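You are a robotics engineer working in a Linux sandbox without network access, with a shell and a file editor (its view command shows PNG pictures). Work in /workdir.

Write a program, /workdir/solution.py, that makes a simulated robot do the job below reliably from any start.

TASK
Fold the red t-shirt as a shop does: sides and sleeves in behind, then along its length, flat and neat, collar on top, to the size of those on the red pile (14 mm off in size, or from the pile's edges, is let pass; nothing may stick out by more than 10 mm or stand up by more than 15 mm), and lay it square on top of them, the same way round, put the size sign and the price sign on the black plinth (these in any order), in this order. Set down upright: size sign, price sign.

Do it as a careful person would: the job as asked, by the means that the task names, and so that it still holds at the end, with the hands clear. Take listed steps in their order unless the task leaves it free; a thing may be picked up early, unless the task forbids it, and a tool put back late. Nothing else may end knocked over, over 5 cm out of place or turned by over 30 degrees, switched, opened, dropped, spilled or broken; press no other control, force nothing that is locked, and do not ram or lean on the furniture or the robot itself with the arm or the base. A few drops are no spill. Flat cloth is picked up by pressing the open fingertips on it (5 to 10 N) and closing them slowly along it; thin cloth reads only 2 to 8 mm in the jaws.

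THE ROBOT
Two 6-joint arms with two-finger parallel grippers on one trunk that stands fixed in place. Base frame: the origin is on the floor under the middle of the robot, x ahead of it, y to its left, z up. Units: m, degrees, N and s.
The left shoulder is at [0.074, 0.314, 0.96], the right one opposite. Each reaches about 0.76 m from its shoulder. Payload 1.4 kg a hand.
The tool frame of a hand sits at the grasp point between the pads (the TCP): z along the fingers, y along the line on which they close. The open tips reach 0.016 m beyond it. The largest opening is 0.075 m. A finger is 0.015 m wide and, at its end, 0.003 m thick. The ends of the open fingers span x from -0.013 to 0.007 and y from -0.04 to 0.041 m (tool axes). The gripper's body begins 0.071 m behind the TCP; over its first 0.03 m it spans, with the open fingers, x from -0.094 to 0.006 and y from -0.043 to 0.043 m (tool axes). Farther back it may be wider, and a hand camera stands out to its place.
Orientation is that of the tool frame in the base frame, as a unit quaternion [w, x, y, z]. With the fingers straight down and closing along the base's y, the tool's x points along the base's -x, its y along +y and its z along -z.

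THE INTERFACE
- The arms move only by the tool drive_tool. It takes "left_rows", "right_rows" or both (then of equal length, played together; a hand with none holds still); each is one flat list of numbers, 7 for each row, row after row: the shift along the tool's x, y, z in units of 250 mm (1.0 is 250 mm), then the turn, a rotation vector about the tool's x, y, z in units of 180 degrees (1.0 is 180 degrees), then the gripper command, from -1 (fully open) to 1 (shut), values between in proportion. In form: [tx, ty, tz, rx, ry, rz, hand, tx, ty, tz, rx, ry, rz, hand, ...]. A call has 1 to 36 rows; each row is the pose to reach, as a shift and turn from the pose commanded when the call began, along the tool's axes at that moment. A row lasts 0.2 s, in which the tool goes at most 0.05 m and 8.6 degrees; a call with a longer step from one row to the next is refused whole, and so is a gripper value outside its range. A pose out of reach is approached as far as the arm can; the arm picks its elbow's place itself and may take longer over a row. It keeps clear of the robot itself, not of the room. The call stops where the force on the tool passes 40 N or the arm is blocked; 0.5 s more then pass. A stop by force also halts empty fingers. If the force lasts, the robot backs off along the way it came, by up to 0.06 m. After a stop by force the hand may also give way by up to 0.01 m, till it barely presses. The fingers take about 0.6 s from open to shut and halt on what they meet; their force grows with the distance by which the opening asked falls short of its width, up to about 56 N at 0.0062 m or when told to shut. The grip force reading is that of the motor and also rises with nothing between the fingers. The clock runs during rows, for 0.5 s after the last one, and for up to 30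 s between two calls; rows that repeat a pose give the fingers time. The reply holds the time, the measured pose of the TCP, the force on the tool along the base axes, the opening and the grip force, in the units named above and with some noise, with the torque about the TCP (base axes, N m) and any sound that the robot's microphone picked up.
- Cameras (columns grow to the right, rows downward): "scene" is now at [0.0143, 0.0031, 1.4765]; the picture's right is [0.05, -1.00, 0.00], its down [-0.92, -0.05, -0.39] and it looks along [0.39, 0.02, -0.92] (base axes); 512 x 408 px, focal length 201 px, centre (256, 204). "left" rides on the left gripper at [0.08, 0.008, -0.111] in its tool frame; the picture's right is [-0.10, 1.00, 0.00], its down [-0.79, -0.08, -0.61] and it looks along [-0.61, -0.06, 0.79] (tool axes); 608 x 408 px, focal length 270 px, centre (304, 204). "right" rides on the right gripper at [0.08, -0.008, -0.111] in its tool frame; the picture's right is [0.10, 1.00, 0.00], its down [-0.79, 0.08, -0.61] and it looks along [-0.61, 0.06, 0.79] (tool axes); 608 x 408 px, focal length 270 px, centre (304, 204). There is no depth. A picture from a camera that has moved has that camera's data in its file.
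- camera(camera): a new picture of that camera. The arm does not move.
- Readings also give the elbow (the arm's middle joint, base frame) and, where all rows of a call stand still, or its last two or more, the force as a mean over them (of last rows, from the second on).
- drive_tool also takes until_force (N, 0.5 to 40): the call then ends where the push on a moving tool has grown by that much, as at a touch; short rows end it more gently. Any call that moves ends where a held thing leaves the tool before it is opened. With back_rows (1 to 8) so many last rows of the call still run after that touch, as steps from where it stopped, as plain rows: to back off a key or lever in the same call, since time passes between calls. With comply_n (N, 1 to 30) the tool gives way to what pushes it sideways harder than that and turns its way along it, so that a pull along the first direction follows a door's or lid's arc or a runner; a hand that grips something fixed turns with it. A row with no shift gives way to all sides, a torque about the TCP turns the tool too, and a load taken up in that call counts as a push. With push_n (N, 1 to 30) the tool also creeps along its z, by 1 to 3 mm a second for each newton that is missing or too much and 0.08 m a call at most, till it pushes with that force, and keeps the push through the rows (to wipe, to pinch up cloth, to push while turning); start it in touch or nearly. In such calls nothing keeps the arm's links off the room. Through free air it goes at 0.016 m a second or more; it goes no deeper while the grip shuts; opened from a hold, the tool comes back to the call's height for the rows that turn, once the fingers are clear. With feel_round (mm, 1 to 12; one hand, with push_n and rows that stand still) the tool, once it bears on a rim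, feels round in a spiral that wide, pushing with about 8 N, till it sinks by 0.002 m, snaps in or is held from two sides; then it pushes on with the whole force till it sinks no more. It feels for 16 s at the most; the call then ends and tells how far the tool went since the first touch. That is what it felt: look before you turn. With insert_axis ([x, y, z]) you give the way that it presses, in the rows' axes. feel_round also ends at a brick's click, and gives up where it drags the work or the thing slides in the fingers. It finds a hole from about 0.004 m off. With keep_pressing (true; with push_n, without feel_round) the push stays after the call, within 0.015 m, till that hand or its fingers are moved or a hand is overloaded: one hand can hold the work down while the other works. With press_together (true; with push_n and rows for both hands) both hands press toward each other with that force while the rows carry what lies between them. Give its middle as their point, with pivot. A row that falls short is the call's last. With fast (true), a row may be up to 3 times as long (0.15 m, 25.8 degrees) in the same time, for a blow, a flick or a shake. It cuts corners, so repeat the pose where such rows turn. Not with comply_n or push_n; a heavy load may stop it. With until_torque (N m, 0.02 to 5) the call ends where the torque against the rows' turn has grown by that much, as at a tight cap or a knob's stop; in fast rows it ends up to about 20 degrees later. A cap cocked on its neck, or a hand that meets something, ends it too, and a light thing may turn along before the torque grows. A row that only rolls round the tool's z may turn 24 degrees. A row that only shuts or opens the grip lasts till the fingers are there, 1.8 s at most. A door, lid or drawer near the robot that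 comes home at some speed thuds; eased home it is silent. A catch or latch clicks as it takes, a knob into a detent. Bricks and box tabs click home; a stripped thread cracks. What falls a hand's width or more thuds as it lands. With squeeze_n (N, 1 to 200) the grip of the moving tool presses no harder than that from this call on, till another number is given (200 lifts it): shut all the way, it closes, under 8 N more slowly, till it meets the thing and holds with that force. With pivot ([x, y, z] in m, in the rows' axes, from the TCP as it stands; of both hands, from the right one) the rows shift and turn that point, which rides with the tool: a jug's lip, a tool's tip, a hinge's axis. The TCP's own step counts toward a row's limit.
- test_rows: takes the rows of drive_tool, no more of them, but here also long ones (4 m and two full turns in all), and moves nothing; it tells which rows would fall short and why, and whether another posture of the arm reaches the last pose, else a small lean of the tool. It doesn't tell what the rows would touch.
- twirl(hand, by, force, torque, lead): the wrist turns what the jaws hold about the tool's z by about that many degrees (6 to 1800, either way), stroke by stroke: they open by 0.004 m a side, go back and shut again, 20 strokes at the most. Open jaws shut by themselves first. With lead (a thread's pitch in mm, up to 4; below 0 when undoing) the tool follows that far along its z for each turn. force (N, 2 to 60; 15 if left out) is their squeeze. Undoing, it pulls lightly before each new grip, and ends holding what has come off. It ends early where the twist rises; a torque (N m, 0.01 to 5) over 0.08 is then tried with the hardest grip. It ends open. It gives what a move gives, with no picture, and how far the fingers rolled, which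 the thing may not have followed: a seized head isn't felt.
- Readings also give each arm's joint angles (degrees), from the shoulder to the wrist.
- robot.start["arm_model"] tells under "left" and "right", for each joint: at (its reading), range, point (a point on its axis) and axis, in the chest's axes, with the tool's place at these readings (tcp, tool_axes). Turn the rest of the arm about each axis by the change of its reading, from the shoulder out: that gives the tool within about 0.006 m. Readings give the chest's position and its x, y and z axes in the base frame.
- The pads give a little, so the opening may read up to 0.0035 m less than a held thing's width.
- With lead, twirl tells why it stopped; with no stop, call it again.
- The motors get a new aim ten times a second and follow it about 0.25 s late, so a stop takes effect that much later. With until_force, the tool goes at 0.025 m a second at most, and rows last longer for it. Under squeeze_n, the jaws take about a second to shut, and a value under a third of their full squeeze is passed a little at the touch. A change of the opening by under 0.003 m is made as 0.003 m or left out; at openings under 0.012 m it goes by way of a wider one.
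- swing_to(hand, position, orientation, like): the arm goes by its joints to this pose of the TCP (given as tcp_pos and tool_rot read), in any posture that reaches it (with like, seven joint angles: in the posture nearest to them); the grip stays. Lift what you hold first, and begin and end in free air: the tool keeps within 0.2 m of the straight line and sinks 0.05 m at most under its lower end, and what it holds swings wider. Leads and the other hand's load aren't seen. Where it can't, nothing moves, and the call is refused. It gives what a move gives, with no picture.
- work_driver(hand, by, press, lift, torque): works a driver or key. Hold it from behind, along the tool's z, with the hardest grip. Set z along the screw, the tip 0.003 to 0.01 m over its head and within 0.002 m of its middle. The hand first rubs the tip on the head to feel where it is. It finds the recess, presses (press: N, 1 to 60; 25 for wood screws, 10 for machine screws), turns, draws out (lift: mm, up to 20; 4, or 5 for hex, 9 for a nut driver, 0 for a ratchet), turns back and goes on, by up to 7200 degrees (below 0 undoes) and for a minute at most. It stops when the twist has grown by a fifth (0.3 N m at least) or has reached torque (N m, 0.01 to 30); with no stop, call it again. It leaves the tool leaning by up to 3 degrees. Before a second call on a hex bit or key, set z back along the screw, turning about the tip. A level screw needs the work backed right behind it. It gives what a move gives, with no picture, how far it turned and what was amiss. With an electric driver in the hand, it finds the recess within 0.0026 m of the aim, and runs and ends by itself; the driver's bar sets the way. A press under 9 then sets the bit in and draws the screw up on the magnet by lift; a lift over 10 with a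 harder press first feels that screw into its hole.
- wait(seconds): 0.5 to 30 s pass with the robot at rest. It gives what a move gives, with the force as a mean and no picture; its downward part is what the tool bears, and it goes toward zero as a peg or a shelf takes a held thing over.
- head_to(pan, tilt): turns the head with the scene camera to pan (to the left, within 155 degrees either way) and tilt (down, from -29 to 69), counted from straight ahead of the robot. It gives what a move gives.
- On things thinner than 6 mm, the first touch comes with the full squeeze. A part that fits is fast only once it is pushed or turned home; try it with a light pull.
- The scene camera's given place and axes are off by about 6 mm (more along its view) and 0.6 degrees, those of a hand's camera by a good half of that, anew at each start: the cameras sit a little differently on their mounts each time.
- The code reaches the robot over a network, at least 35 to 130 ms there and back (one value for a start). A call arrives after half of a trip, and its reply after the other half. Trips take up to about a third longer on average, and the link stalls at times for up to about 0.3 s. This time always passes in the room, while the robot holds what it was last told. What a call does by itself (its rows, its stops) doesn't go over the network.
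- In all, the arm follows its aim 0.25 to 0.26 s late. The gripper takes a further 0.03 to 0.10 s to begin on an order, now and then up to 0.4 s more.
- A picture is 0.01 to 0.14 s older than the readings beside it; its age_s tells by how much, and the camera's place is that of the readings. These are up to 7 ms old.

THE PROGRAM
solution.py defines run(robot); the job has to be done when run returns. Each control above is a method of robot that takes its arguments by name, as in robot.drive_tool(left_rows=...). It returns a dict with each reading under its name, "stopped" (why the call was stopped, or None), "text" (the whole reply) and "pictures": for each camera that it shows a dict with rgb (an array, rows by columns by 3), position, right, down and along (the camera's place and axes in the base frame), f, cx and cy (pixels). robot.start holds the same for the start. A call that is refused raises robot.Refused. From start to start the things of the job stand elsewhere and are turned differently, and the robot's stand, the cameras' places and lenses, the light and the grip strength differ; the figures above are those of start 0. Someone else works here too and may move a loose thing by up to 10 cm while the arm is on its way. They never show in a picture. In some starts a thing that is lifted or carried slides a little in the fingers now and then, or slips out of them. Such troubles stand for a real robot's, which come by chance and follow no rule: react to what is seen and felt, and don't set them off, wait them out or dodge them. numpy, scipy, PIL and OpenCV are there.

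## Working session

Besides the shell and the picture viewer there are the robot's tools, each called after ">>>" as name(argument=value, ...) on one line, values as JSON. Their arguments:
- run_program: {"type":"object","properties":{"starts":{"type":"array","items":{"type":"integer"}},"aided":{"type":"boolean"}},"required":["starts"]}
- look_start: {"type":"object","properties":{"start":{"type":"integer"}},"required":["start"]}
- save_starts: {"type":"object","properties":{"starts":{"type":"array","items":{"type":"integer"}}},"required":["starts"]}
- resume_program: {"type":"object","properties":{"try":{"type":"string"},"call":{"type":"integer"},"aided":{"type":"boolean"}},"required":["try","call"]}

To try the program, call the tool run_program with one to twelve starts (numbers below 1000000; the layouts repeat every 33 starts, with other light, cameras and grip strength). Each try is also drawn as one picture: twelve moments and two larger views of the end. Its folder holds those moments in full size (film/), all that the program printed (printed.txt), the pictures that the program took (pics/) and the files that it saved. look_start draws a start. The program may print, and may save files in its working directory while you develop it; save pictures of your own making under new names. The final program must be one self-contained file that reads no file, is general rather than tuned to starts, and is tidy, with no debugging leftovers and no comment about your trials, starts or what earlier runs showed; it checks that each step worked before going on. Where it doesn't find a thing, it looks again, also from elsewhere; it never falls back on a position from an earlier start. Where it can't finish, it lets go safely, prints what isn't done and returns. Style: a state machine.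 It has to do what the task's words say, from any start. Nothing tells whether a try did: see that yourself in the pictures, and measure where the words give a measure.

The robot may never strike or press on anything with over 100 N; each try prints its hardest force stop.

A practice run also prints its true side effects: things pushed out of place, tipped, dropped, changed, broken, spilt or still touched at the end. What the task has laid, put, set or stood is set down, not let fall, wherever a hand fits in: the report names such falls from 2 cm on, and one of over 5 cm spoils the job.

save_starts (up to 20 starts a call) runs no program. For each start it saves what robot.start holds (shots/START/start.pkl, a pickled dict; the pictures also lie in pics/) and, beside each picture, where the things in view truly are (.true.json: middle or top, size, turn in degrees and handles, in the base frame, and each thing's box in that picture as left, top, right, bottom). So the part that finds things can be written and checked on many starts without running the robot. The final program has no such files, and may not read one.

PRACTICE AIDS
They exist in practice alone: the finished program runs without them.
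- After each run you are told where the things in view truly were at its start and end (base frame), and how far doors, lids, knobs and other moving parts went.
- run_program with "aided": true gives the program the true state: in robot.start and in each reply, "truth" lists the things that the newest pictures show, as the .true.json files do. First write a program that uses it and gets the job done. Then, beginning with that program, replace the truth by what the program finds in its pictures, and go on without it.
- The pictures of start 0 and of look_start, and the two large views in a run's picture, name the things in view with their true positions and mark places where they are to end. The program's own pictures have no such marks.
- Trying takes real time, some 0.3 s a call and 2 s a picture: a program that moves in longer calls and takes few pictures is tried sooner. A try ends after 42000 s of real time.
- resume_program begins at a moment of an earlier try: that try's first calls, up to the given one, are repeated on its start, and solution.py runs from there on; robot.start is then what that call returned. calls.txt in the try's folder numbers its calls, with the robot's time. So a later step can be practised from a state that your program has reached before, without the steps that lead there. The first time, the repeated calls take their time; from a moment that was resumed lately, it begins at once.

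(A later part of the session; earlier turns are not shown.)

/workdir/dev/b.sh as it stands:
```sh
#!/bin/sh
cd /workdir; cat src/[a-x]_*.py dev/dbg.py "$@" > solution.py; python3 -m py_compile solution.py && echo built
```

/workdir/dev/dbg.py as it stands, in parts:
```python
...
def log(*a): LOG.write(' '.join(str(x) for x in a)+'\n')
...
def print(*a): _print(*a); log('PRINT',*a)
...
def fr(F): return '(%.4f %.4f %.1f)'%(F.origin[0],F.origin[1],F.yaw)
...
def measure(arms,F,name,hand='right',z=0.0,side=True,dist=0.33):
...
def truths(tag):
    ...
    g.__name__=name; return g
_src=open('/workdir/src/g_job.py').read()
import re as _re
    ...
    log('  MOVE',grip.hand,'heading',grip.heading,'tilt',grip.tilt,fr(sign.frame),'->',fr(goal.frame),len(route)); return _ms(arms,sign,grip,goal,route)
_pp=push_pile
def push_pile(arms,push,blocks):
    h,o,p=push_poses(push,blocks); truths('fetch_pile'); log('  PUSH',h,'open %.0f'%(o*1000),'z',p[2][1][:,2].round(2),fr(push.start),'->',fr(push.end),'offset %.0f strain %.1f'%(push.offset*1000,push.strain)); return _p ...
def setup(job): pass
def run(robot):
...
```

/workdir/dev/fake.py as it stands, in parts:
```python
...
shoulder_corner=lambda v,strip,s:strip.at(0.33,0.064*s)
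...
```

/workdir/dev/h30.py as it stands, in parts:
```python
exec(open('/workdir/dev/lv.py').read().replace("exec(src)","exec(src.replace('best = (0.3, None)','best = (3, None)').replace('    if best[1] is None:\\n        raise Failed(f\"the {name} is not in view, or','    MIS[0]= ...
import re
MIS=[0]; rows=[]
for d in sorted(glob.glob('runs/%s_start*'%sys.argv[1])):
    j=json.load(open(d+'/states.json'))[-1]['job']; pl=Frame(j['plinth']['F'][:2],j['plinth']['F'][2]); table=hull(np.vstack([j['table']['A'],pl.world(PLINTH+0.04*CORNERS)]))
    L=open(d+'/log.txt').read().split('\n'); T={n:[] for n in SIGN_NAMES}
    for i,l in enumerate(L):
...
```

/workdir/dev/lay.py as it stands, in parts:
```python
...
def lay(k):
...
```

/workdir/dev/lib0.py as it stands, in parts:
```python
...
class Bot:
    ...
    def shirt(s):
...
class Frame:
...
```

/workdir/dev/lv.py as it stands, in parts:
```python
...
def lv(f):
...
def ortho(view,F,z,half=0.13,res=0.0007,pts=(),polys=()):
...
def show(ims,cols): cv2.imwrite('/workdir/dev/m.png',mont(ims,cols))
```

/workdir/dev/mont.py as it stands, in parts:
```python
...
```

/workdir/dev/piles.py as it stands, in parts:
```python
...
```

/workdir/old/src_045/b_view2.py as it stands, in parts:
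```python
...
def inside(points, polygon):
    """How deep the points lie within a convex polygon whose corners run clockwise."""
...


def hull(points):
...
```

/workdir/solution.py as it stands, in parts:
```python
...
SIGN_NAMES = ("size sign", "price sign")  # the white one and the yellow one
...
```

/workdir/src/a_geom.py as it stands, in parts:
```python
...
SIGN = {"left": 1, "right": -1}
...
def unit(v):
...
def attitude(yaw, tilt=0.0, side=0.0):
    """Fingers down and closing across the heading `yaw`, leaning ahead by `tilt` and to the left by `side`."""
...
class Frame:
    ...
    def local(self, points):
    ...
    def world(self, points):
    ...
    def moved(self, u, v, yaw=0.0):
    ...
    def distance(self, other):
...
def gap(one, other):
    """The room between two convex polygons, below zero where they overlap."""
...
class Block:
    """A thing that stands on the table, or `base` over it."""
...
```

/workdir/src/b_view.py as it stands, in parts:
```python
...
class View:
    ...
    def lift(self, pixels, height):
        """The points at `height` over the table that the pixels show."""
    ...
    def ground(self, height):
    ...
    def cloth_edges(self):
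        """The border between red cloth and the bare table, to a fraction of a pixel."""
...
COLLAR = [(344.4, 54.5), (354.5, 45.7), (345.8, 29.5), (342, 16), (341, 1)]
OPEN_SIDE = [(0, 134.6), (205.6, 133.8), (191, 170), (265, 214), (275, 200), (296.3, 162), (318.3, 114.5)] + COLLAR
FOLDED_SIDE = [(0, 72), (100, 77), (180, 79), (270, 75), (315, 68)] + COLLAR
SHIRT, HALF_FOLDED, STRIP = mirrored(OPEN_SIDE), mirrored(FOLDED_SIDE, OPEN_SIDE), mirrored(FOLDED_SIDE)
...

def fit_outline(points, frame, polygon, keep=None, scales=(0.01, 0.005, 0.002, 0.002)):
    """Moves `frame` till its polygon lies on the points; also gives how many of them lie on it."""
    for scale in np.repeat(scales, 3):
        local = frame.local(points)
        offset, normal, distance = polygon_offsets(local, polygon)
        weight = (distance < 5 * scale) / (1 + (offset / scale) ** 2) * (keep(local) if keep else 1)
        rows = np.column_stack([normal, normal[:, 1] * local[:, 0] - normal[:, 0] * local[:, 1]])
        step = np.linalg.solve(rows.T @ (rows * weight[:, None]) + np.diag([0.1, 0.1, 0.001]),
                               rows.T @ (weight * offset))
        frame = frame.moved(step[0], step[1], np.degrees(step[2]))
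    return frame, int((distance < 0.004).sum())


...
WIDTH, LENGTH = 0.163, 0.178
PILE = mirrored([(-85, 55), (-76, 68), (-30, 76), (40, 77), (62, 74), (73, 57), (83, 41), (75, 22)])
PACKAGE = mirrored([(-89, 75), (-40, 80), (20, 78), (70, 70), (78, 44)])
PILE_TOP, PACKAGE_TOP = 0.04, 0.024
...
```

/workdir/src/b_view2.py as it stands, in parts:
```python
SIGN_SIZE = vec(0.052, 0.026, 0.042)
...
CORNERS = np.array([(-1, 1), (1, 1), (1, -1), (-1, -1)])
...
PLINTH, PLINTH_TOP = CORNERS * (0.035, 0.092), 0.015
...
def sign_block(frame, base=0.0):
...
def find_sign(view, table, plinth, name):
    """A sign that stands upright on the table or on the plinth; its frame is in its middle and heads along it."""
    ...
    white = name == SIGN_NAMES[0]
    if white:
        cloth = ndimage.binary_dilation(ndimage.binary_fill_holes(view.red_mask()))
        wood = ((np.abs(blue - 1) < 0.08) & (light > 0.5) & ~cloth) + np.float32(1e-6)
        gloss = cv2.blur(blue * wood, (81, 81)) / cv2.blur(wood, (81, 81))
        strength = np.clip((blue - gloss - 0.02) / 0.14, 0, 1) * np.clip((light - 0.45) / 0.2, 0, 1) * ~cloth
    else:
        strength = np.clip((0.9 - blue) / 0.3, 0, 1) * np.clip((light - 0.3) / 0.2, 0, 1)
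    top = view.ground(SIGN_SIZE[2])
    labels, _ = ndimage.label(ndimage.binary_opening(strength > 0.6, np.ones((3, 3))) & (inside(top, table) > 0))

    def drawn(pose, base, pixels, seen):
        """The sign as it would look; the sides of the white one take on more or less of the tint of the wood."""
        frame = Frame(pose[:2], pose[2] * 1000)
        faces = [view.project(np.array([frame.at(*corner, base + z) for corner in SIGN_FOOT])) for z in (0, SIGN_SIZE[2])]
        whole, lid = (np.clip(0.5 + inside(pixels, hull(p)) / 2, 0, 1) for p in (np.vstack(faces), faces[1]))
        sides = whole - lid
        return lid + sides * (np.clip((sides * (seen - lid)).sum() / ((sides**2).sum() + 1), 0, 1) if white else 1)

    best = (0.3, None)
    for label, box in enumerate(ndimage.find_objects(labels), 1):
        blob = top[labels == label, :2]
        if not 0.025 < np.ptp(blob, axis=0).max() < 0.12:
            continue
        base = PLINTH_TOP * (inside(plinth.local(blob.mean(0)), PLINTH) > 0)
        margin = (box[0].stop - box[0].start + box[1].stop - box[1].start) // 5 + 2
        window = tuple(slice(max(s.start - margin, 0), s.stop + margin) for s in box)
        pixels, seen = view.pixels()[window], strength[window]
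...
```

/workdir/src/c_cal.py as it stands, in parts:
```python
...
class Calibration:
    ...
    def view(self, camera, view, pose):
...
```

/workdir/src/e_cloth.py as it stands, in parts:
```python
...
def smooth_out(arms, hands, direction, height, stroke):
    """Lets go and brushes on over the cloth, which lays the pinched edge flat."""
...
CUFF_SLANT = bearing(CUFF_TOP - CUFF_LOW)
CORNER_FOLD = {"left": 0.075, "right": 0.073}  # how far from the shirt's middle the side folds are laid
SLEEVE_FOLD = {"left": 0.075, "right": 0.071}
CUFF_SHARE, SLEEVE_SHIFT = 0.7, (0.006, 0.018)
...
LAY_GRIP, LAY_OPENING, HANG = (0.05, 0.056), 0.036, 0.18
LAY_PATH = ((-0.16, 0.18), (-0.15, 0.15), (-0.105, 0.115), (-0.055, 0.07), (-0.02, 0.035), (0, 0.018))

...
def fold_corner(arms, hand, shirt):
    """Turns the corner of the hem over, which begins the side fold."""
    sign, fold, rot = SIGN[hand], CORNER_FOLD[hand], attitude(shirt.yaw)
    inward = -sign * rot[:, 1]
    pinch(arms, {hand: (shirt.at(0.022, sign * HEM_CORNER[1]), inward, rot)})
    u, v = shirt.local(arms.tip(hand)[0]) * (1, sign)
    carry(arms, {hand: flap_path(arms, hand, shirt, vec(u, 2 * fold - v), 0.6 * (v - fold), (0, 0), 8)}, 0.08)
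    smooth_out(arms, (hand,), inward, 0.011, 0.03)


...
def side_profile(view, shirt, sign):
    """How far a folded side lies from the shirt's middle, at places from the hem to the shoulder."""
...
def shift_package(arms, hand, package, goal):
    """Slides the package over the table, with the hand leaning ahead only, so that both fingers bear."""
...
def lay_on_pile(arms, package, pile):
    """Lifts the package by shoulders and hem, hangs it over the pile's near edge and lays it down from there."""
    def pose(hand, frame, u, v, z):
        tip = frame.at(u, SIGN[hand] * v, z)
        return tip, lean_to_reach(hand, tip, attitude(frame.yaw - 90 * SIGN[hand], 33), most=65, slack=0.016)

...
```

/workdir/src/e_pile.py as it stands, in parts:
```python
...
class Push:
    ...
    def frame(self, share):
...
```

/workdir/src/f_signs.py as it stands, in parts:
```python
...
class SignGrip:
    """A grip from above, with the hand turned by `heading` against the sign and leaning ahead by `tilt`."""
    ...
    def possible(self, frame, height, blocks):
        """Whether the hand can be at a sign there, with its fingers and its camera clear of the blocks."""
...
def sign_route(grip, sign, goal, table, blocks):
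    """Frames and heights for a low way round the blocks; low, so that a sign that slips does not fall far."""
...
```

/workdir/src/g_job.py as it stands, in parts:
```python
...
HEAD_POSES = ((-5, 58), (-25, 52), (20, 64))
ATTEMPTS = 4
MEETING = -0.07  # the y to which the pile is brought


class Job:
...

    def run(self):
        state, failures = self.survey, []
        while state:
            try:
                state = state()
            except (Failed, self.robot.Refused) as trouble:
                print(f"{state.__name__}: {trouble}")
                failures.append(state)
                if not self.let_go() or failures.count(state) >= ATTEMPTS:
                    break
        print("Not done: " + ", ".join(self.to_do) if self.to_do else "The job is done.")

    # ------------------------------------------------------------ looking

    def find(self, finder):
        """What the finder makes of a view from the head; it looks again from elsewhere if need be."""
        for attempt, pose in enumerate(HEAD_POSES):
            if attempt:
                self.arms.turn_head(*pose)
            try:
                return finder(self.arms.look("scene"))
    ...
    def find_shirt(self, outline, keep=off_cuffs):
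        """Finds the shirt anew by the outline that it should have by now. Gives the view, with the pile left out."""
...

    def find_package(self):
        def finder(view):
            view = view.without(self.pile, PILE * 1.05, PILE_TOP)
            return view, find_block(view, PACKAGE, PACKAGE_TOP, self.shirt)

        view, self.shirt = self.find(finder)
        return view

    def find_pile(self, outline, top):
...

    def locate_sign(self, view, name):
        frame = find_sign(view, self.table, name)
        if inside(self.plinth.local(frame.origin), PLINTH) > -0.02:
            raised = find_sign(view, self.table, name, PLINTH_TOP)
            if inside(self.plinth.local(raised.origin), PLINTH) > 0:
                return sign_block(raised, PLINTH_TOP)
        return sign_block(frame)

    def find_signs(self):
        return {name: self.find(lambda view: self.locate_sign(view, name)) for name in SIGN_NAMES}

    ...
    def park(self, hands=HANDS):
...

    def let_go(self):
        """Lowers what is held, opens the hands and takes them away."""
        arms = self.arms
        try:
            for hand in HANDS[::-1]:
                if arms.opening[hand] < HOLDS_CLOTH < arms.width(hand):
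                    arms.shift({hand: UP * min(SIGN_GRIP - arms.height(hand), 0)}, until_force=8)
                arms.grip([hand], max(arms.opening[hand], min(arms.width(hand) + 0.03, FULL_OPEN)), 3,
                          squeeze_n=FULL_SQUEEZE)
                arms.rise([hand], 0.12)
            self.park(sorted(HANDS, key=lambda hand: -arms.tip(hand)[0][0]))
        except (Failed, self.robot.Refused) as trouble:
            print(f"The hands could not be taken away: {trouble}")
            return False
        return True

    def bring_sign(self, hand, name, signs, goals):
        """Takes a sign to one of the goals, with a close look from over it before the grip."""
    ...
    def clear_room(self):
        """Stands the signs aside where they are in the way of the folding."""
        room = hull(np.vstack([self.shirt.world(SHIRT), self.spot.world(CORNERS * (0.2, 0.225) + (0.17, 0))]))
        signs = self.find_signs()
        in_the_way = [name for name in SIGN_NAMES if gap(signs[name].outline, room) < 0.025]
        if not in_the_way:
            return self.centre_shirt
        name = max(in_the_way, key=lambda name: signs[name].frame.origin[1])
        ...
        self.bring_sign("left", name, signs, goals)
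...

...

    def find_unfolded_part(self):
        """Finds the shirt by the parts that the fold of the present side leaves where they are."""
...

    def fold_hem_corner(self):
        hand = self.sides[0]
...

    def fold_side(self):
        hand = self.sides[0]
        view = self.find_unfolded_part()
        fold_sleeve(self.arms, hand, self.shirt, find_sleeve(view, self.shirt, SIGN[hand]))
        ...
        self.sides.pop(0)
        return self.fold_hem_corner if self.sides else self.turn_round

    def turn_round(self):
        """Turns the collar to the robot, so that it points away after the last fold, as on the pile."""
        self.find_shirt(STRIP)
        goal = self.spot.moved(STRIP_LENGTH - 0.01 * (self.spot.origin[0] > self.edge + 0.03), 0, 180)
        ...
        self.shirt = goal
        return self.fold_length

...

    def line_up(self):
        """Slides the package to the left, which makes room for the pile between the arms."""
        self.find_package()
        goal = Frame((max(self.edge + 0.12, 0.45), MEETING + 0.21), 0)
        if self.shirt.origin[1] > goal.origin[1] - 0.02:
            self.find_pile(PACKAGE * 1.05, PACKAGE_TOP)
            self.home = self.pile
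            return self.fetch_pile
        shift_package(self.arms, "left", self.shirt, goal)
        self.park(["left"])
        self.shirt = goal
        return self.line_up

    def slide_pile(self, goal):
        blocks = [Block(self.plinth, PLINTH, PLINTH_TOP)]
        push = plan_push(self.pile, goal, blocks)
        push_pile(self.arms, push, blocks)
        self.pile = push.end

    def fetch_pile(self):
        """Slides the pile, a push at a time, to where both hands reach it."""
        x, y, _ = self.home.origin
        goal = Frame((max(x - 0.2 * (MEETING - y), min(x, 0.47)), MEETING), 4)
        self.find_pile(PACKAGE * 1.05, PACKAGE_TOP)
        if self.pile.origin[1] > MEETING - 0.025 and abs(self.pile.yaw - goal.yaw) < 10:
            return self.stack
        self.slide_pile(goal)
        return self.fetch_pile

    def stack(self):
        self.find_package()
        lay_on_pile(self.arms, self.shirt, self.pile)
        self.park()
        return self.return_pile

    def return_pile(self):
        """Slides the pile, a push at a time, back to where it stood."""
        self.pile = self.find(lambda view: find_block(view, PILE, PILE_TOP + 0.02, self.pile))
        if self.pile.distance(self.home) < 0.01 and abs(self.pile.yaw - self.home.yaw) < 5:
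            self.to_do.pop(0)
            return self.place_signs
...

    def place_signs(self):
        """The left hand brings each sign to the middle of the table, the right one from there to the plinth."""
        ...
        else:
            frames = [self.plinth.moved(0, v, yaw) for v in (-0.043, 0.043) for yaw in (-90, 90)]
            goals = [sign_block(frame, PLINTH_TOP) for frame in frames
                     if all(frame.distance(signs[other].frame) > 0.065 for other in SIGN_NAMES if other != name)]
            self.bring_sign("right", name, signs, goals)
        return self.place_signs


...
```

View /workdir/dev/m.png

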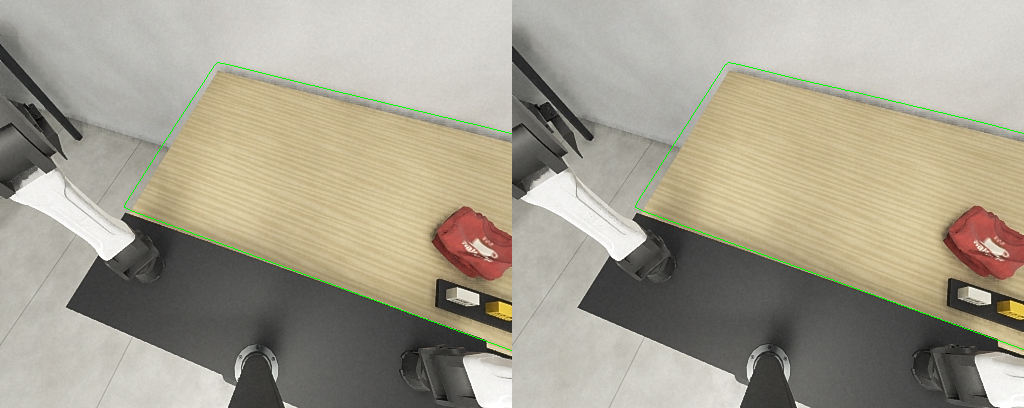

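```bash
cd /workdir; python3 - <<'E'
p='src/b_view2.py'; s=open(p).read()
s=s.replace('''    top = view.ground(SIGN_SIZE[2])
    labels, _ = ndimage.label(ndimage.binary_opening(strength > 0.6, np.ones((3, 3))) & (inside(top, table) > 0))
''','''    strength *= inside(view.ground(0), table) > 0
    labels, top = ndimage.label(ndimage.binary_opening(strength > 0.6, np.ones((3, 3))))[0], view.ground(SIGN_SIZE[2])
''').replace("best = (0.3, None)","best = (0.25, None)")
open(p,'w').write(s)

p='src/e_cloth.py'; s=open(p).read()
s=s.replace("attitude(frame.yaw - 90 * SIGN[hand], 33), most=65, slack=0.016)","attitude(frame.yaw - 90 * SIGN[hand], LAY_TILT[hand]), most=65, slack=0.016)")
s=s.replace("LAY_PATH = ","LAY_TILT = {\"left\": 36, \"right\": 25}\nLAY_PATH = ")
open(p,'w').write(s)

p='src/g_job.py'; s=open(p).read()
s=s.replace('''ATTEMPTS = 4
MEETING = -0.07  # the y to which the pile is brought
''','''ATTEMPTS, VISITS = 4, 16  # how often a state may fail, and how often it may be entered
PILE_MEETS, PACKAGE_MEETS = -0.12, 0.07  # the y at which both hands reach the pile and the folded t-shirt
''')
a=s.index("    def run(self):"); b=s.index("    # ------------------------------------------------------------ looking")
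s=s[:a]+'''    def run(self):
        state, visits, failures = self.survey, [], []
        while state:
            visits.append(state)
            if failures.count(state) >= ATTEMPTS or visits.count(state) > VISITS:
                state = self.return_pile if state in (self.fetch_pile, self.stack) else None
                continue
            try:
                state = state()
            except (Failed, self.robot.Refused) as trouble:
                print(f"{state.__name__}: {trouble}")
                failures.append(state)
                if not self.let_go():
                    break
        print("Not done: " + ", ".join(self.to_do) if self.to_do else "The job is done.")

'''+s[b:]
a=s.index("    def locate_sign("); b=s.index("    def find_signs(")
s=s[:a]+'''    def locate_sign(self, view, name):
        return find_sign(view, self.table, self.plinth, name)

'''+s[b:]
s=s.replace('''        room = hull(np.vstack([self.shirt.world(SHIRT), self.spot.world(CORNERS * (0.2, 0.225) + (0.17, 0))]))
''','''        room = hull(np.vstack([self.shirt.world(SHIRT), self.spot.world(CORNERS * (0.2, 0.225) + (0.17, 0)),
                               self.meeting().world([(0.02, 0.225), (0.12, 0.225)])]))
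''')
s=s.replace('''    def let_go(self):''','''    def meeting(self):
        return Frame((max(self.edge + 0.095, 0.4), PACKAGE_MEETS), 0)

    def slide_pile(self, goal, stances):
        push, stroke = plan_push(self.pile, goal, stances, [Block(self.plinth, PLINTH, PLINTH_TOP)])
        push_pile(self.arms, *stroke)
        self.pile = push.end

    def let_go(self):''')
a=s.index("    def line_up(self):"); b=s.index("    def place_signs(")
s=s[:a]+'''    def line_up(self):
        """Slides the package to the left, which makes room for the pile between the arms."""
        self.find_package()
        goal = self.meeting()
        ahead, aside = goal.local(self.shirt.origin)
        if ahead < 0.03 and -0.012 < aside < 0.025 and abs(self.shirt.yaw) < 12:
            self.find_pile(PACKAGE * 1.05, PACKAGE_TOP)
            self.home = self.pile
            return self.fetch_pile
        shift_package(self.arms, "left", self.shirt, goal)
        self.park(["left"])
        self.shirt = goal
        return self.line_up

    def fetch_pile(self):
        """Slides the pile, a push at a time, to where both hands reach it."""
        x, y, _ = self.home.origin
        goal = Frame((max(x - 0.2 * (PILE_MEETS - y), min(x, 0.47)), PILE_MEETS), 4)
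        self.find_pile(PACKAGE * 1.05, PACKAGE_TOP)
        if self.pile.origin[1] > PILE_MEETS - 0.02 and abs(self.pile.yaw - goal.yaw) < 12:
            return self.stack
        self.slide_pile(goal, BARE_STANCES)
        return self.fetch_pile

    def stack(self):
        self.find_package()
        lay_on_pile(self.arms, self.shirt, self.pile)
        self.park()
        self.to_do.pop(0)
        return self.return_pile

    def return_pile(self):
        """Slides the pile, a push at a time, back to where it stood, but not tight against the plinth."""
        tight = max(0.025 - gap(self.home.world(PILE), self.plinth.world(PLINTH)), 0)
        goal = Frame(self.home.origin + tight * unit(self.home.origin - self.plinth.origin), self.home.yaw)
        self.pile = self.find(lambda view: find_block(view, PILE, PILE_TOP + 0.02, self.pile))
        if self.pile.distance(goal) < 0.018 and abs(self.pile.yaw - goal.yaw) < 12:
            self.to_do.remove("sliding the pile back")
            return self.place_signs if len(self.to_do) == 1 else None
        self.slide_pile(goal, LOADED_STANCES)
        return self.return_pile

'''+s[b:]
s=s.replace('''            self.home = self.pile
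''','''            self.home = self.pile
            self.to_do.append("sliding the pile back")
''')
open(p,'w').write(s)

p='dev/dbg.py'; s=open(p).read()
a=s.index("_pp=push_pile"); b=s.index("def setup(job)")
s=s[:a]+'''_pp=plan_push
def plan_push(pile,goal,stances,blocks):
    push,(h,o,p)=r=_pp(pile,goal,stances,blocks); truths('fetch_pile'); log('  PUSH',h,'open %.0f'%(o*1000),'z',p[2][1][:,2].round(2),fr(push.start),'->',fr(push.end),'goal',fr(goal),'offset %.0f'%(push.offset*1000)); return r
'''+s[b:]
open(p,'w').write(s)
E
cat > dev/e26.py <<'E'
def setup(job):
    def laid(j):
        if not getattr(j,'judged',0): j.judged=1; measure(j.arms,j.pile,'laid',z=0.045,side=False); truths('end')
    def fin(j):
        if j.judged==1: j.judged=2; measure(j.arms,j.pile,'final',z=0.045); truths('end')
    BEFORE['return_pile']=laid; BEFORE['place_signs']=fin
    BEFORE['stack']=lambda j: measure(j.arms,j.shirt,'pk',hand='left',side=False)
E
cat > dev/fake2.py <<'E'
find_block=lambda view,poly,top,near=None:near
E
dev/b.sh; for k in $(seq 0 32); do python3 dev/fake.py $k 1 2>&1 | tr '\n' ' '; echo; done | cut -c1-250
```

```text
built
The job is done. 0 END t 423.0 
The job is done. 1 END t 448.7 
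The job is done. 2 END t 402.3 
The job is done. 3 END t 392.4 
The job is done. 4 END t 393.5 
The job is done. 5 END t 422.3 
The job is done. 6 END t 444.3 
The job is done. 7 END t 471.7 
The job is done. 8 END t 517.4 
The job is done. 9 END t 427.1 
The job is done. 10 END t 416.6 
The job is done. 11 END t 373.1 
The job is done. 12 END t 399.3 
place_signs: the right hand has no way to move the sign place_signs: the right hand has no way to move the sign place_signs: the right hand has no way to move the sign place_signs: the right hand has no way to move the sign Not done: putting the sign
The job is done. 14 END t 481.5 
The job is done. 15 END t 432.5 
The job is done. 16 END t 508.5 
The job is done. 17 END t 436.5 
The job is done. 18 END t 472.7 
The job is done. 19 END t 508.2 
The job is done. 20 END t 502.4 
The job is done. 21 END t 461.7 
The job is done. 22 END t 468.7 
The job is done. 23 END t 461.7 
The job is done. 24 END t 455.3 
The job is done. 25 END t 437.7 
The job is done. 26 END t 469.3 
The job is done. 27 END t 401.1 
The job is done. 28 END t 479.3 
The job is done. 29 END t 419.0 
The job is done. 30 END t 472.1 
The job is done. 31 END t 423.1 
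The job is done. 32 END t 366.1 
```

```bash
cd /workdir; sed -i 's/frames = \[self.plinth.moved(0, v, yaw) for v in (-0.043, 0.043) for yaw in (-90, 90)\]/frames = [self.plinth.moved(*place) for place in itertools.product((0, -0.011), (-0.043, 0.043), (-90, 90))]/' src/g_job.py; cat > dev/h32.py <<'E'
exec(open('/workdir/dev/lv.py').read())
import re
ims=[]
for d in sorted(glob.glob('runs/%s_start*'%sys.argv[1])):
    if len(sys.argv)>2 and d.split('start')[-1] not in sys.argv[2:]: continue
    L=open(d+'/log.txt').read()
    for st in ('turn_round','fold_length'):
        m=re.findall(r'pic (v\d+_%s_s)\n  found \((\S+) (\S+) (\S+)\)'%st,L)
        if not m: continue
        m=m[-1]; F=Frame((float(m[1]),float(m[2])),float(m[3])).moved(0.175,0); v=lv(d+'/'+m[0]+'.png')
        im=ortho(v,F,0.005,0.21,0.0012,polys=[STRIP-(0.175,0)])[:,75:-75].copy(); cv2.putText(im,d.split('start')[-1]+' %.0f'%F.yaw,(2,12),0,0.45,(255,0,0),1); ims.append(im)
show(ims,8)
E
python3 dev/h32.py 046
```

```text
(no output)
```

View /workdir/dev/m.png

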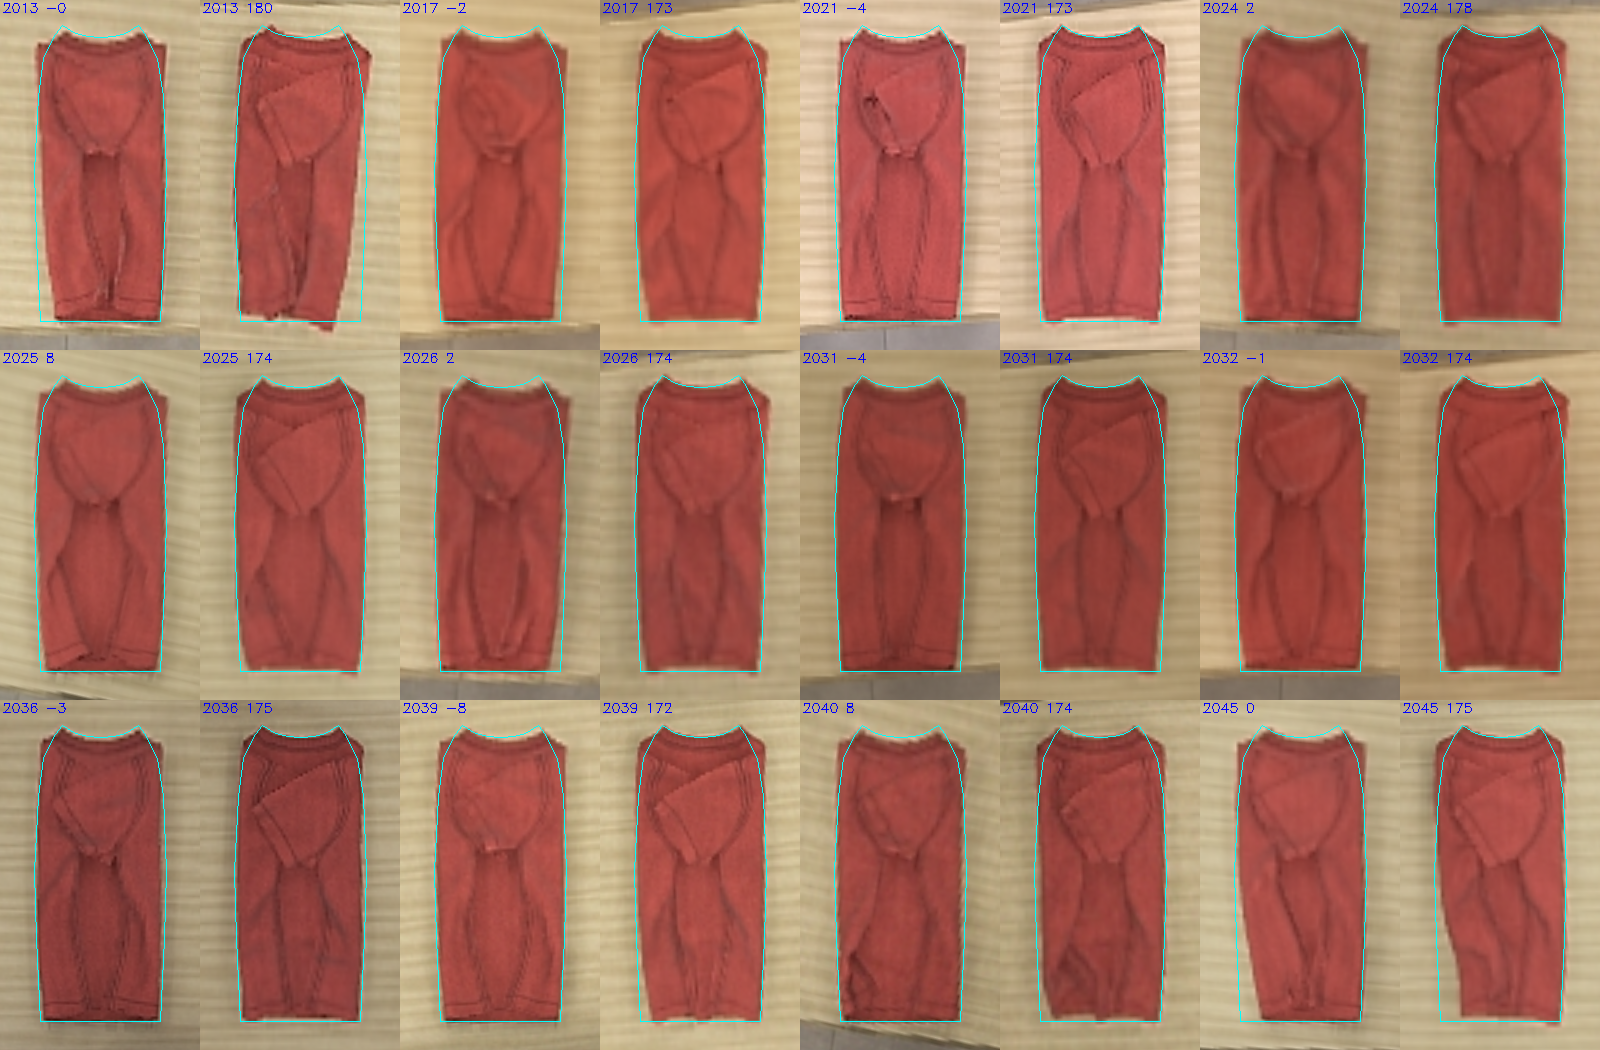

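```bash
cd /workdir; for s in 2013 2026 2045 2040 2021; do echo == $s; grep -E 'PROF (fold_side|turn|fold_hem)' runs/046_start$s/log.txt | tail -4 | cut -c8-100; done; awk '/STATE fold_hem_corner/{f=1} f{print; n++} n>18{exit}' runs/046_start2045/log.txt | grep '#' | cut -c1-130;  awk '/STATE fold_hem_corner/{f=1} f{print; n++} n>18{exit}' runs/046_start2021/log.txt | grep '#' | cut -c1-130
```

```text
== 2013
fold_side      L   56   63   76  120  nan  146   99 | R  131  134  134  134  nan  nan  131 | 
fold_hem_corner L   56   63   68   72   72   76   79 | R  131  133  134  134  nan  nan  128 |
fold_side      L   73   77   77   78   75   76   76 | R   55   60   67  112  nan  137   93 | 
turn_round     L   55   63   67   70   71   74   76 | R   72   76   77   77   75   75   77 | 
== 2026
fold_side      L   70   75   80  118  nan  151  103 | R  134  133  134  134  nan  nan  129 | 
fold_hem_corner L   70   74   74   76   76   76   73 | R  131  132  133  134  nan  nan  128 |
fold_side      L   74   76   75   77   76   76   74 | R   55   66   75  118  nan  143   96 | 
turn_round     L   73   75   74   77   76   75   72 | R   60   68   70   73   75   79   81 | 
== 2045
fold_side      L   46   55   77  117  nan  144   95 | R  134  134  134  134  nan  nan  129 | 
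fold_hem_corner L   48   57   67   74   76   80   80 | R  133  134  134  135  nan  nan  128 |
fold_side      L   72   75   78   79   76   74   69 | R   50   60   72  109  nan  141   98 | 
turn_round     L   49   58   66   73   74   75   74 | R   73   76   76   76   74   76   77 | 
== 2040
fold_side      L   75   92  110  128  nan  nan  112 | R  134  135  135  134  nan  nan  125 | 
fold_hem_corner L   68   73   72   71   73   74   76 | R  133  134  133  133  nan  nan  122 |
fold_side      L   74   77   77   76   77   75   75 | R   66   70   75  116  nan  142   92 | 
turn_round     L   70   74   74   74   75   74   74 | R   70   71   71   72   72   74   76 | 
== 2021
fold_side      L   73   78   84  118  nan  150  103 | R  134  134  134  134  nan  nan  132 | 
fold_hem_corner L   72   74   72   73   74   74   77 | R  133  133  133  133  nan  nan  127 |
fold_side      L   75   76   75   76   77   76   75 | R   66   70   77  113  nan  140   96 | 
turn_round     L   70   73   72   74   75   74   72 | R   68   72   75   75   75   75   77 | 
  #59 t=96.8 l n=15 tip=[301.3 180.6  51.1] d=[ 3. -0.  1.] z=[ 0.  0. -1.] F=[-0.4, -0.2, 2.7] w=30.0 gf=0.2 wall=200   
  #60 t=98.0 l n=3 tip=[300.  180.9   8.5] d=[2. 0. 0.] z=[ 0. -0. -1.] F=[-0.2, 0.2, 3.4] w=30.0 gf=0.1 wall=203   
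  #61 t=99.0 l n=2 tip=[298.2 181.    1.8] d=[-0.  0.  3.] z=[ 0.  0. -1.] F=[-0.4, 0.3, 8.5] w=30.0 gf=0.0 wall=213   
  #62 t=99.9 l n=1 tip=[297.9 180.9   1.4] d=[-0.  0.  4.] z=[ 0.  0. -1.] F=[-0.2, 0.7, 12.1] w=30.0 gf=0.1 wall=226   
  #63 t=101.7 l n=6 tip=[296.3 169.8   1.6] d=[-1.  4.  4.] z=[-0.01  0.02 -1.  ] F=[-0.4, 4.3, 12.9] w=2.2 gf=53.0 wall=264   
  #64 t=103.9 l n=8 tip=[296.6  95.1  17.7] d=[1. 1. 1.] z=[ 0.  0. -1.] F=[-2.3, 3.1, 1.1] w=2.2 gf=53.5 wall=325   
  #65 t=105.3 l n=1 tip=[296.2  95.6  10.6] d=[0. 1. 0.] z=[ 0.  0. -1.] F=[-0.6, 0.3, 2.0] w=30.2 gf=0.1 wall=359   
  #66 t=106.3 l n=2 tip=[296.9  81.2  11.1] d=[1. 2. 0.] z=[ 0. -0. -1.] F=[-1.7, 2.9, 1.6] w=30.2 gf=0.1 wall=379   
  #67 t=107.4 l n=2 tip=[298.2  65.9  11.2] d=[3. 1. 1.] z=[ 0. -0. -1.] F=[-1.4, 2.9, 2.1] w=30.2 gf=0.1 wall=399   
  #68 t=108.6 l n=3 tip=[297.3  65.   79.3] d=[ 2.  0. -1.] z=[-0. -0. -1.] F=[1.2, -0.7, -2.1] w=30.2 gf=0.1 wall=421   
  #69 t=112.9 l n=18 tip=[195.1 585.1 233.5] d=[ 0. -1.  0.] z=[ 0.04  0.09 -0.99] F=[0.7, 1.0, -2.1] w=30.2 gf=0.0 wall=426   
  #85 t=138.3 l n=17 tip=[347.7 115.1  50.9] d=[-1. -1.  1.] z=[ 0. -0. -1.] F=[-0.1, -0.2, 2.4] w=29.8 gf=0.0 wall=190   
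  #86 t=139.5 l n=3 tip=[347.4 116.    8.8] d=[-1. -1.  1.] z=[ 0.   -0.01 -1.  ] F=[0.3, -0.6, 1.9] w=29.8 gf=0.1 wall=192   
  #87 t=140.5 l n=2 tip=[346.7 115.9   1.2] d=[-2. -1.  2.] z=[-0.   -0.01 -1.  ] F=[-0.6, 0.6, 5.0] w=29.8 gf=0.0 wall=203   
  #88 t=141.3 l n=1 tip=[346.9 116.    0.7] d=[-2. -0.  4.] z=[-0.   -0.01 -1.  ] F=[-2.7, 0.9, 8.1] w=29.8 gf=0.1 wall=219   
  #89 t=143.1 l n=6 tip=[345.2 105.9   1.3] d=[-2.  4.  4.] z=[-0.01  0.01 -1.  ] F=[-1.8, 3.4, 7.4] w=2.2 gf=53.7 wall=252   
  #90 t=145.3 l n=8 tip=[341.4  31.1  18.4] d=[1. 1. 1.] z=[-0.  0. -1.] F=[-2.8, 3.4, 1.2] w=2.2 gf=54.2 wall=291   
  #91 t=146.1 l n=1 tip=[340.4  30.7  10.6] d=[-0.  0.  1.] z=[-0.  0. -1.] F=[-1.8, 1.9, 1.8] w=30.2 gf=0.1 wall=305   
  #92 t=147.1 l n=2 tip=[339.6  16.   10.6] d=[-0.  0.  1.] z=[-0.  0. -1.] F=[-3.3, 3.5, -0.2] w=30.2 gf=0.1 wall=322   
  #93 t=148.1 l n=2 tip=[338.3   1.2  11.5] d=[-1.  1.  1.] z=[ 0. -0. -1.] F=[1.0, -1.5, -0.3] w=30.2 gf=0.1 wall=341   
  #94 t=149.3 l n=3 tip=[336.8   0.4  78.7] d=[-2. -0. -1.] z=[-0.  0. -1.] F=[-2.4, 2.3, -1.4] w=30.2 gf=0.1 wall=357   
  #95 t=154.4 l n=22 tip=[186.6 567.1 231.4] d=[ 0.  1. -1.] z=[ 0.02  0.01 -1.  ] F=[2.9, 6.6, 2.0] w=30.2 gf=0.0 wall=360   
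```

```bash
cd /workdir; python3 - <<'E'
p='src/b_view.py'; s=open(p).read()
s=s.replace("FOLDED_SIDE = [(0, 72), (100, 77), (180, 79), (270, 75), (315, 68)] + COLLAR","FOLDED_SIDE = [(0, 74), (100, 77), (270, 77), (334, 76)] + COLLAR")
s=s.replace('''def fit_outline(''','''def off_lower_sides(local):
    return (local[:, 0] > 0.15) | (np.abs(local[:, 1]) < 0.04)


def fit_outline(''')
open(p,'w').write(s)
p='src/e_cloth.py'; s=open(p).read()
s=s.replace('CORNER_FOLD = {"left": 0.075, "right": 0.073}','CORNER_FOLD = {"left": 0.079, "right": 0.079}').replace('SLEEVE_FOLD = {"left": 0.075, "right": 0.071}','SLEEVE_FOLD = {"left": 0.077, "right": 0.072}')
s=s.replace("smooth_out(arms, (hand,), inward, 0.011, 0.03)","smooth_out(arms, (hand,), inward, 0.013, 0.03)")
open(p,'w').write(s)
p='src/g_job.py'; s=open(p).read()
a=s.index("    def find_unfolded_part("); b=s.index("    def fold_hem_corner(")
s=s[:a]+s[b:]
s=s.replace('''    def find_package(self):''','''    def find_unmoved_part(self):
        """Finds the shirt by the parts that the fold of the present side leaves where they are."""
        sign = SIGN[self.sides[0]]
        outline, sure = (SHIRT, off_cuffs) if len(self.sides) == 2 else (HALF_FOLDED, off_lower_sides)
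        return self.find_shirt(outline, lambda local: sure(local) & (sign * local[:, 1] < 0.045))

    def find_package(self):''')
s=s.replace("self.find_unfolded_part()","self.find_unmoved_part()").replace("self.find_shirt(STRIP)","self.find_shirt(STRIP, off_lower_sides)")
open(p,'w').write(s)
E
cat > dev/h33.py <<'E'
exec(open('/workdir/dev/lv.py').read())
import re
for d in sorted(glob.glob('runs/%s_start*'%sys.argv[1])):
    L=open(d+'/log.txt').read()
    for st in ('turn_round','fold_length'):
        m=re.findall(r'pic (v\d+_%s_s)\n  found \((\S+) (\S+) (\S+)\)'%st,L)[-1]; F=Frame((float(m[1]),float(m[2])),float(m[3])); v=lv(d+'/'+m[0]+'.png')
        G=fit_outline(v.lift(v.cloth_edges(),0.003),F,STRIP,off_lower_sides)[0]
        print(d[-4:],st[:4],fr(G),'%.1f'%(G.yaw-F.yaw),(side_profile(v,G,1)*1000).round(),(side_profile(v,G,-1)*1000).round(),(G.local([shoulder_corner(v,G,s) for s in (1,-1)])*1000).round().ravel())
E
python3 dev/h33.py 046; dev/b.sh; python3 dev/fake.py 13 1; dev/b.sh dev/e26.py
```

```text
2013 turn (0.3273 0.0244 0.0) 0.4 [59. 66. 69. 72. 74. 75.] [ 71.  74.  74. 216. 145. 151.] [335.  73. 333. -74.]
2013 fold (0.7048 -0.0122 173.5) -6.2 [129. 129.  67. 208.  73.  77.] [71. 76. 77. 76. 75. 75.] [334.  71. 334. -74.]
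2017 turn (0.2782 0.0295 -4.2) -1.8 [65. 70. 74. 74. 75. 74.] [ 71.  74.  75.  76. 151.  75.] [338.  65. 331. -69.]
2017 fold (0.6441 -0.0082 172.5) -0.9 [182. 135. 224.  74.  76.  76.] [70. 75. 76. 75. 75. 74.] [342.  63. 331. -71.]
2021 turn (0.3101 0.0001 -4.5) -0.6 [70. 71. 72. 74. 76. 75.] [71. 74. 75. 76. 74. 74.] [334.  72. 332. -72.]
2021 fold (0.6855 -0.0295 173.0) -0.0 [71. 72. 72. 73. 75. 76.] [71. 72. 75. 75. 75. 74.] [339.  67. 335. -68.]
2024 turn (0.2807 0.0237 0.6) -1.4 [66. 69. 71. 75. 75. 76.] [ 75.  77.  76.  76.  75. 150.] [336.  68. 333. -70.]
2024 fold (0.6446 -0.0075 176.8) -1.0 [129. 135.  74.  75.  76.  76.] [75. 77. 76. 75. 74. 75.] [336.  67. 335. -71.]
2025 turn (0.2472 0.0050 7.0) -0.9 [65. 71. 71. 77. 77. 77.] [72. 76. 76. 77. 75. 77.] [334.  73. 334. -71.]
2025 fold (0.6206 -0.0226 174.0) 0.0 [ 68. 151. 228.  76.  77.  78.] [72. 75. 76. 76. 76. 77.] [335.  70. 336. -71.]
2026 turn (0.3168 0.0019 -1.2) -2.8 [64. 68. 70. 74. 75. 77.] [70. 75. 75. 76. 75. 77.] [332.  71. 331. -73.]
2026 fold (0.6908 -0.0359 171.4) -2.1 [61. 67. 71. 74. 75. 78.] [77. 78. 78. 76. 76. 77.] [334.  70. 335. -70.]
2031 turn (0.2675 -0.0010 -5.1) -0.9 [68. 72. 74. 75. 75. 74.] [71. 74. 76. 76. 75. 74.] [339.  63. 329. -73.]
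2031 fold (0.6448 -0.0282 172.8) -1.2 [66. 71. 75. 75. 76. 76.] [70. 73. 76. 76. 76. 74.] [343.  63. 335. -69.]
2032 turn (0.3063 0.0004 -2.0) -0.9 [67. 72. 73. 76. 76. 75.] [75. 76. 77. 76. 74. 74.] [336.  67. 333. -71.]
2032 fold (0.6831 -0.0312 172.2) -1.4 [62. 68. 73. 75. 77. 77.] [75. 78. 78. 76. 75. 74.] [338.  66. 336. -69.]
2036 turn (0.2481 -0.0058 -3.3) -0.2 [67. 72. 73. 74. 74. 71.] [73. 75. 74. 75. 73. 75.] [338.  64. 335. -70.]
2036 fold (0.6224 -0.0263 174.7) -0.7 [66. 71. 74. 74. 74. 72.] [74. 77. 76. 75. 73. 74.] [342.  61. 335. -69.]
2039 turn (0.2388 0.0021 -9.1) -0.8 [66. 71. 73. 76. 76. 76.] [74. 76. 76. 76. 75. 77.] [334.  70. 333. -72.]
2039 fold (0.6204 -0.0335 171.9) -0.4 [61. 68. 73. 75. 76. 77.] [73. 77. 76. 76. 76. 76.] [336.  68. 336. -71.]
2040 turn (0.2361 0.0249 6.8) -1.5 [64. 66. 70. 71. 73. 74.] [77. 77. 76. 75. 74. 75.] [336.  71. 332. -70.]
2040 fold (0.6212 -0.0093 174.5) 1.0 [137. 135.  74.  73.  74.  75.] [68. 73. 73. 74. 74. 75.] [340.  66. 335. -68.]
2045 turn (0.2649 0.0642 0.2) -0.3 [50. 59. 67. 74. 74. 76.] [ 75.  77.  76.  76. 147.  75.] [331.  71. 335. -69.]
2045 fold (0.6288 0.0328 175.1) 0.4 [123. 122. 202. 148.  75.  77.] [71. 76. 76. 76. 75. 76.] [335.  70. 339. -66.]
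built
place_signs: the right hand has no way to move the sign
place_signs: the right hand has no way to move the sign
place_signs: the right hand has no way to move the sign
place_signs: the right hand has no way to move the sign
Not done: putting the signs on the plinth
13 END t 511.2
built
```

```bash
cd /workdir; sed -i 's/CORNER_FOLD = {"left": 0.079, "right": 0.079}/CORNER_FOLD = {"left": 0.081, "right": 0.076}/; s/SLEEVE_FOLD = {"left": 0.077, "right": 0.072}/SLEEVE_FOLD = {"left": 0.078, "right": 0.073}/' src/e_cloth.py; cat > /tmp/t.py <<'E'
exec(open('/workdir/dev/lay.py').read().split("if __name__")[0])
d=lay(13); pl=d['plinth']; B=[Block(pl,PLINTH,PLINTH_TOP),Block(d['pile'],CORNERS*(LENGTH,WIDTH)/2,0.08)]
table=np.array([(0.338,0.55),(0.9,0.55),(0.9,-0.7),(0.338,-0.7)]); s=sign_block(Frame((0.39,0),0))
for place in itertools.product((0,-0.011),(-0.043,0.043),(-90,)):
    g=sign_block(pl.moved(*place),PLINTH_TOP); G=SignGrip('right',0,0); print(place,G.possible(g.frame,g.base,B),bool(sign_route(G,s,g,table,B)))
E
python3 /tmp/t.py; grep -E 'MOVE|STATE place' /tmp/fake_start13/log.txt | cut -c1-150
```

```text
(0, -0.043, -90) False True
(0, 0.043, -90) True True
(-0.011, -0.043, -90) True True
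(-0.011, 0.043, -90) True True
  MOVE left heading 180 tilt 0 (0.3840 0.2510 -173.0) -> (0.4200 0.3900 90.0) 19
  MOVE left heading 0 tilt 0 (0.4450 0.1720 -61.0) -> (0.5400 0.3900 90.0) 27
STATE place_signs call 174 t 428.4 shirt (0.4330 0.0700 0.0) pile (0.5678 -0.5063 0.0)
  MOVE left heading 0 tilt 0 (0.4200 0.3900 90.0) -> (0.4300 0.0000 0.0) 21
STATE place_signs call 184 t 449.0 shirt (0.4330 0.0700 0.0) pile (0.5678 -0.5063 0.0)
  MOVE right heading 0 tilt 0 (0.4300 0.0000 0.0) -> (0.4250 -0.3470 -90.0) 19
STATE place_signs call 194 t 469.6 shirt (0.4330 0.0700 0.0) pile (0.5678 -0.5063 0.0)
  MOVE left heading 0 tilt 0 (0.5400 0.3900 90.0) -> (0.4300 0.0000 0.0) 23
STATE place_signs call 204 t 491.2 shirt (0.4330 0.0700 0.0) pile (0.5678 -0.5063 0.0)
STATE place_signs call 210 t 496.2 shirt (0.4330 0.0700 0.0) pile (0.5678 -0.5063 0.0)
STATE place_signs call 216 t 501.2 shirt (0.4330 0.0700 0.0) pile (0.5678 -0.5063 0.0)
STATE place_signs call 222 t 506.2 shirt (0.4330 0.0700 0.0) pile (0.5678 -0.5063 0.0)
```

```bash
cd /workdir; python3 - <<'E'
p='src/g_job.py'; s=open(p).read()
a=s.index("            frames = [self.plinth.moved(*place)"); b=s.index('            self.bring_sign("right"')
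s=s[:a]+'''            taken = [self.plinth.local(signs[other].frame.origin)[1] for other in SIGN_NAMES if other not in waiting]
            v = 0.043 if taken and taken[0] < 0 else -0.043
            goals = [sign_block(self.plinth.moved(u, v, yaw), PLINTH_TOP) for u in (0, -0.011) for yaw in (-90, 90)]
'''+s[b:]
open(p,'w').write(s)
E
dev/b.sh; for k in 13 8 20 26 19; do python3 dev/fake.py $k 1 2>&1 | tr '\n' ' '; echo; done; dev/b.sh dev/e26.py; cp -r src old/src049
```

```text
built
The job is done. 13 END t 512.2 
The job is done. 8 END t 517.2 
The job is done. 20 END t 499.2 
The job is done. 26 END t 469.1 
The job is done. 19 END t 508.0 
built
```

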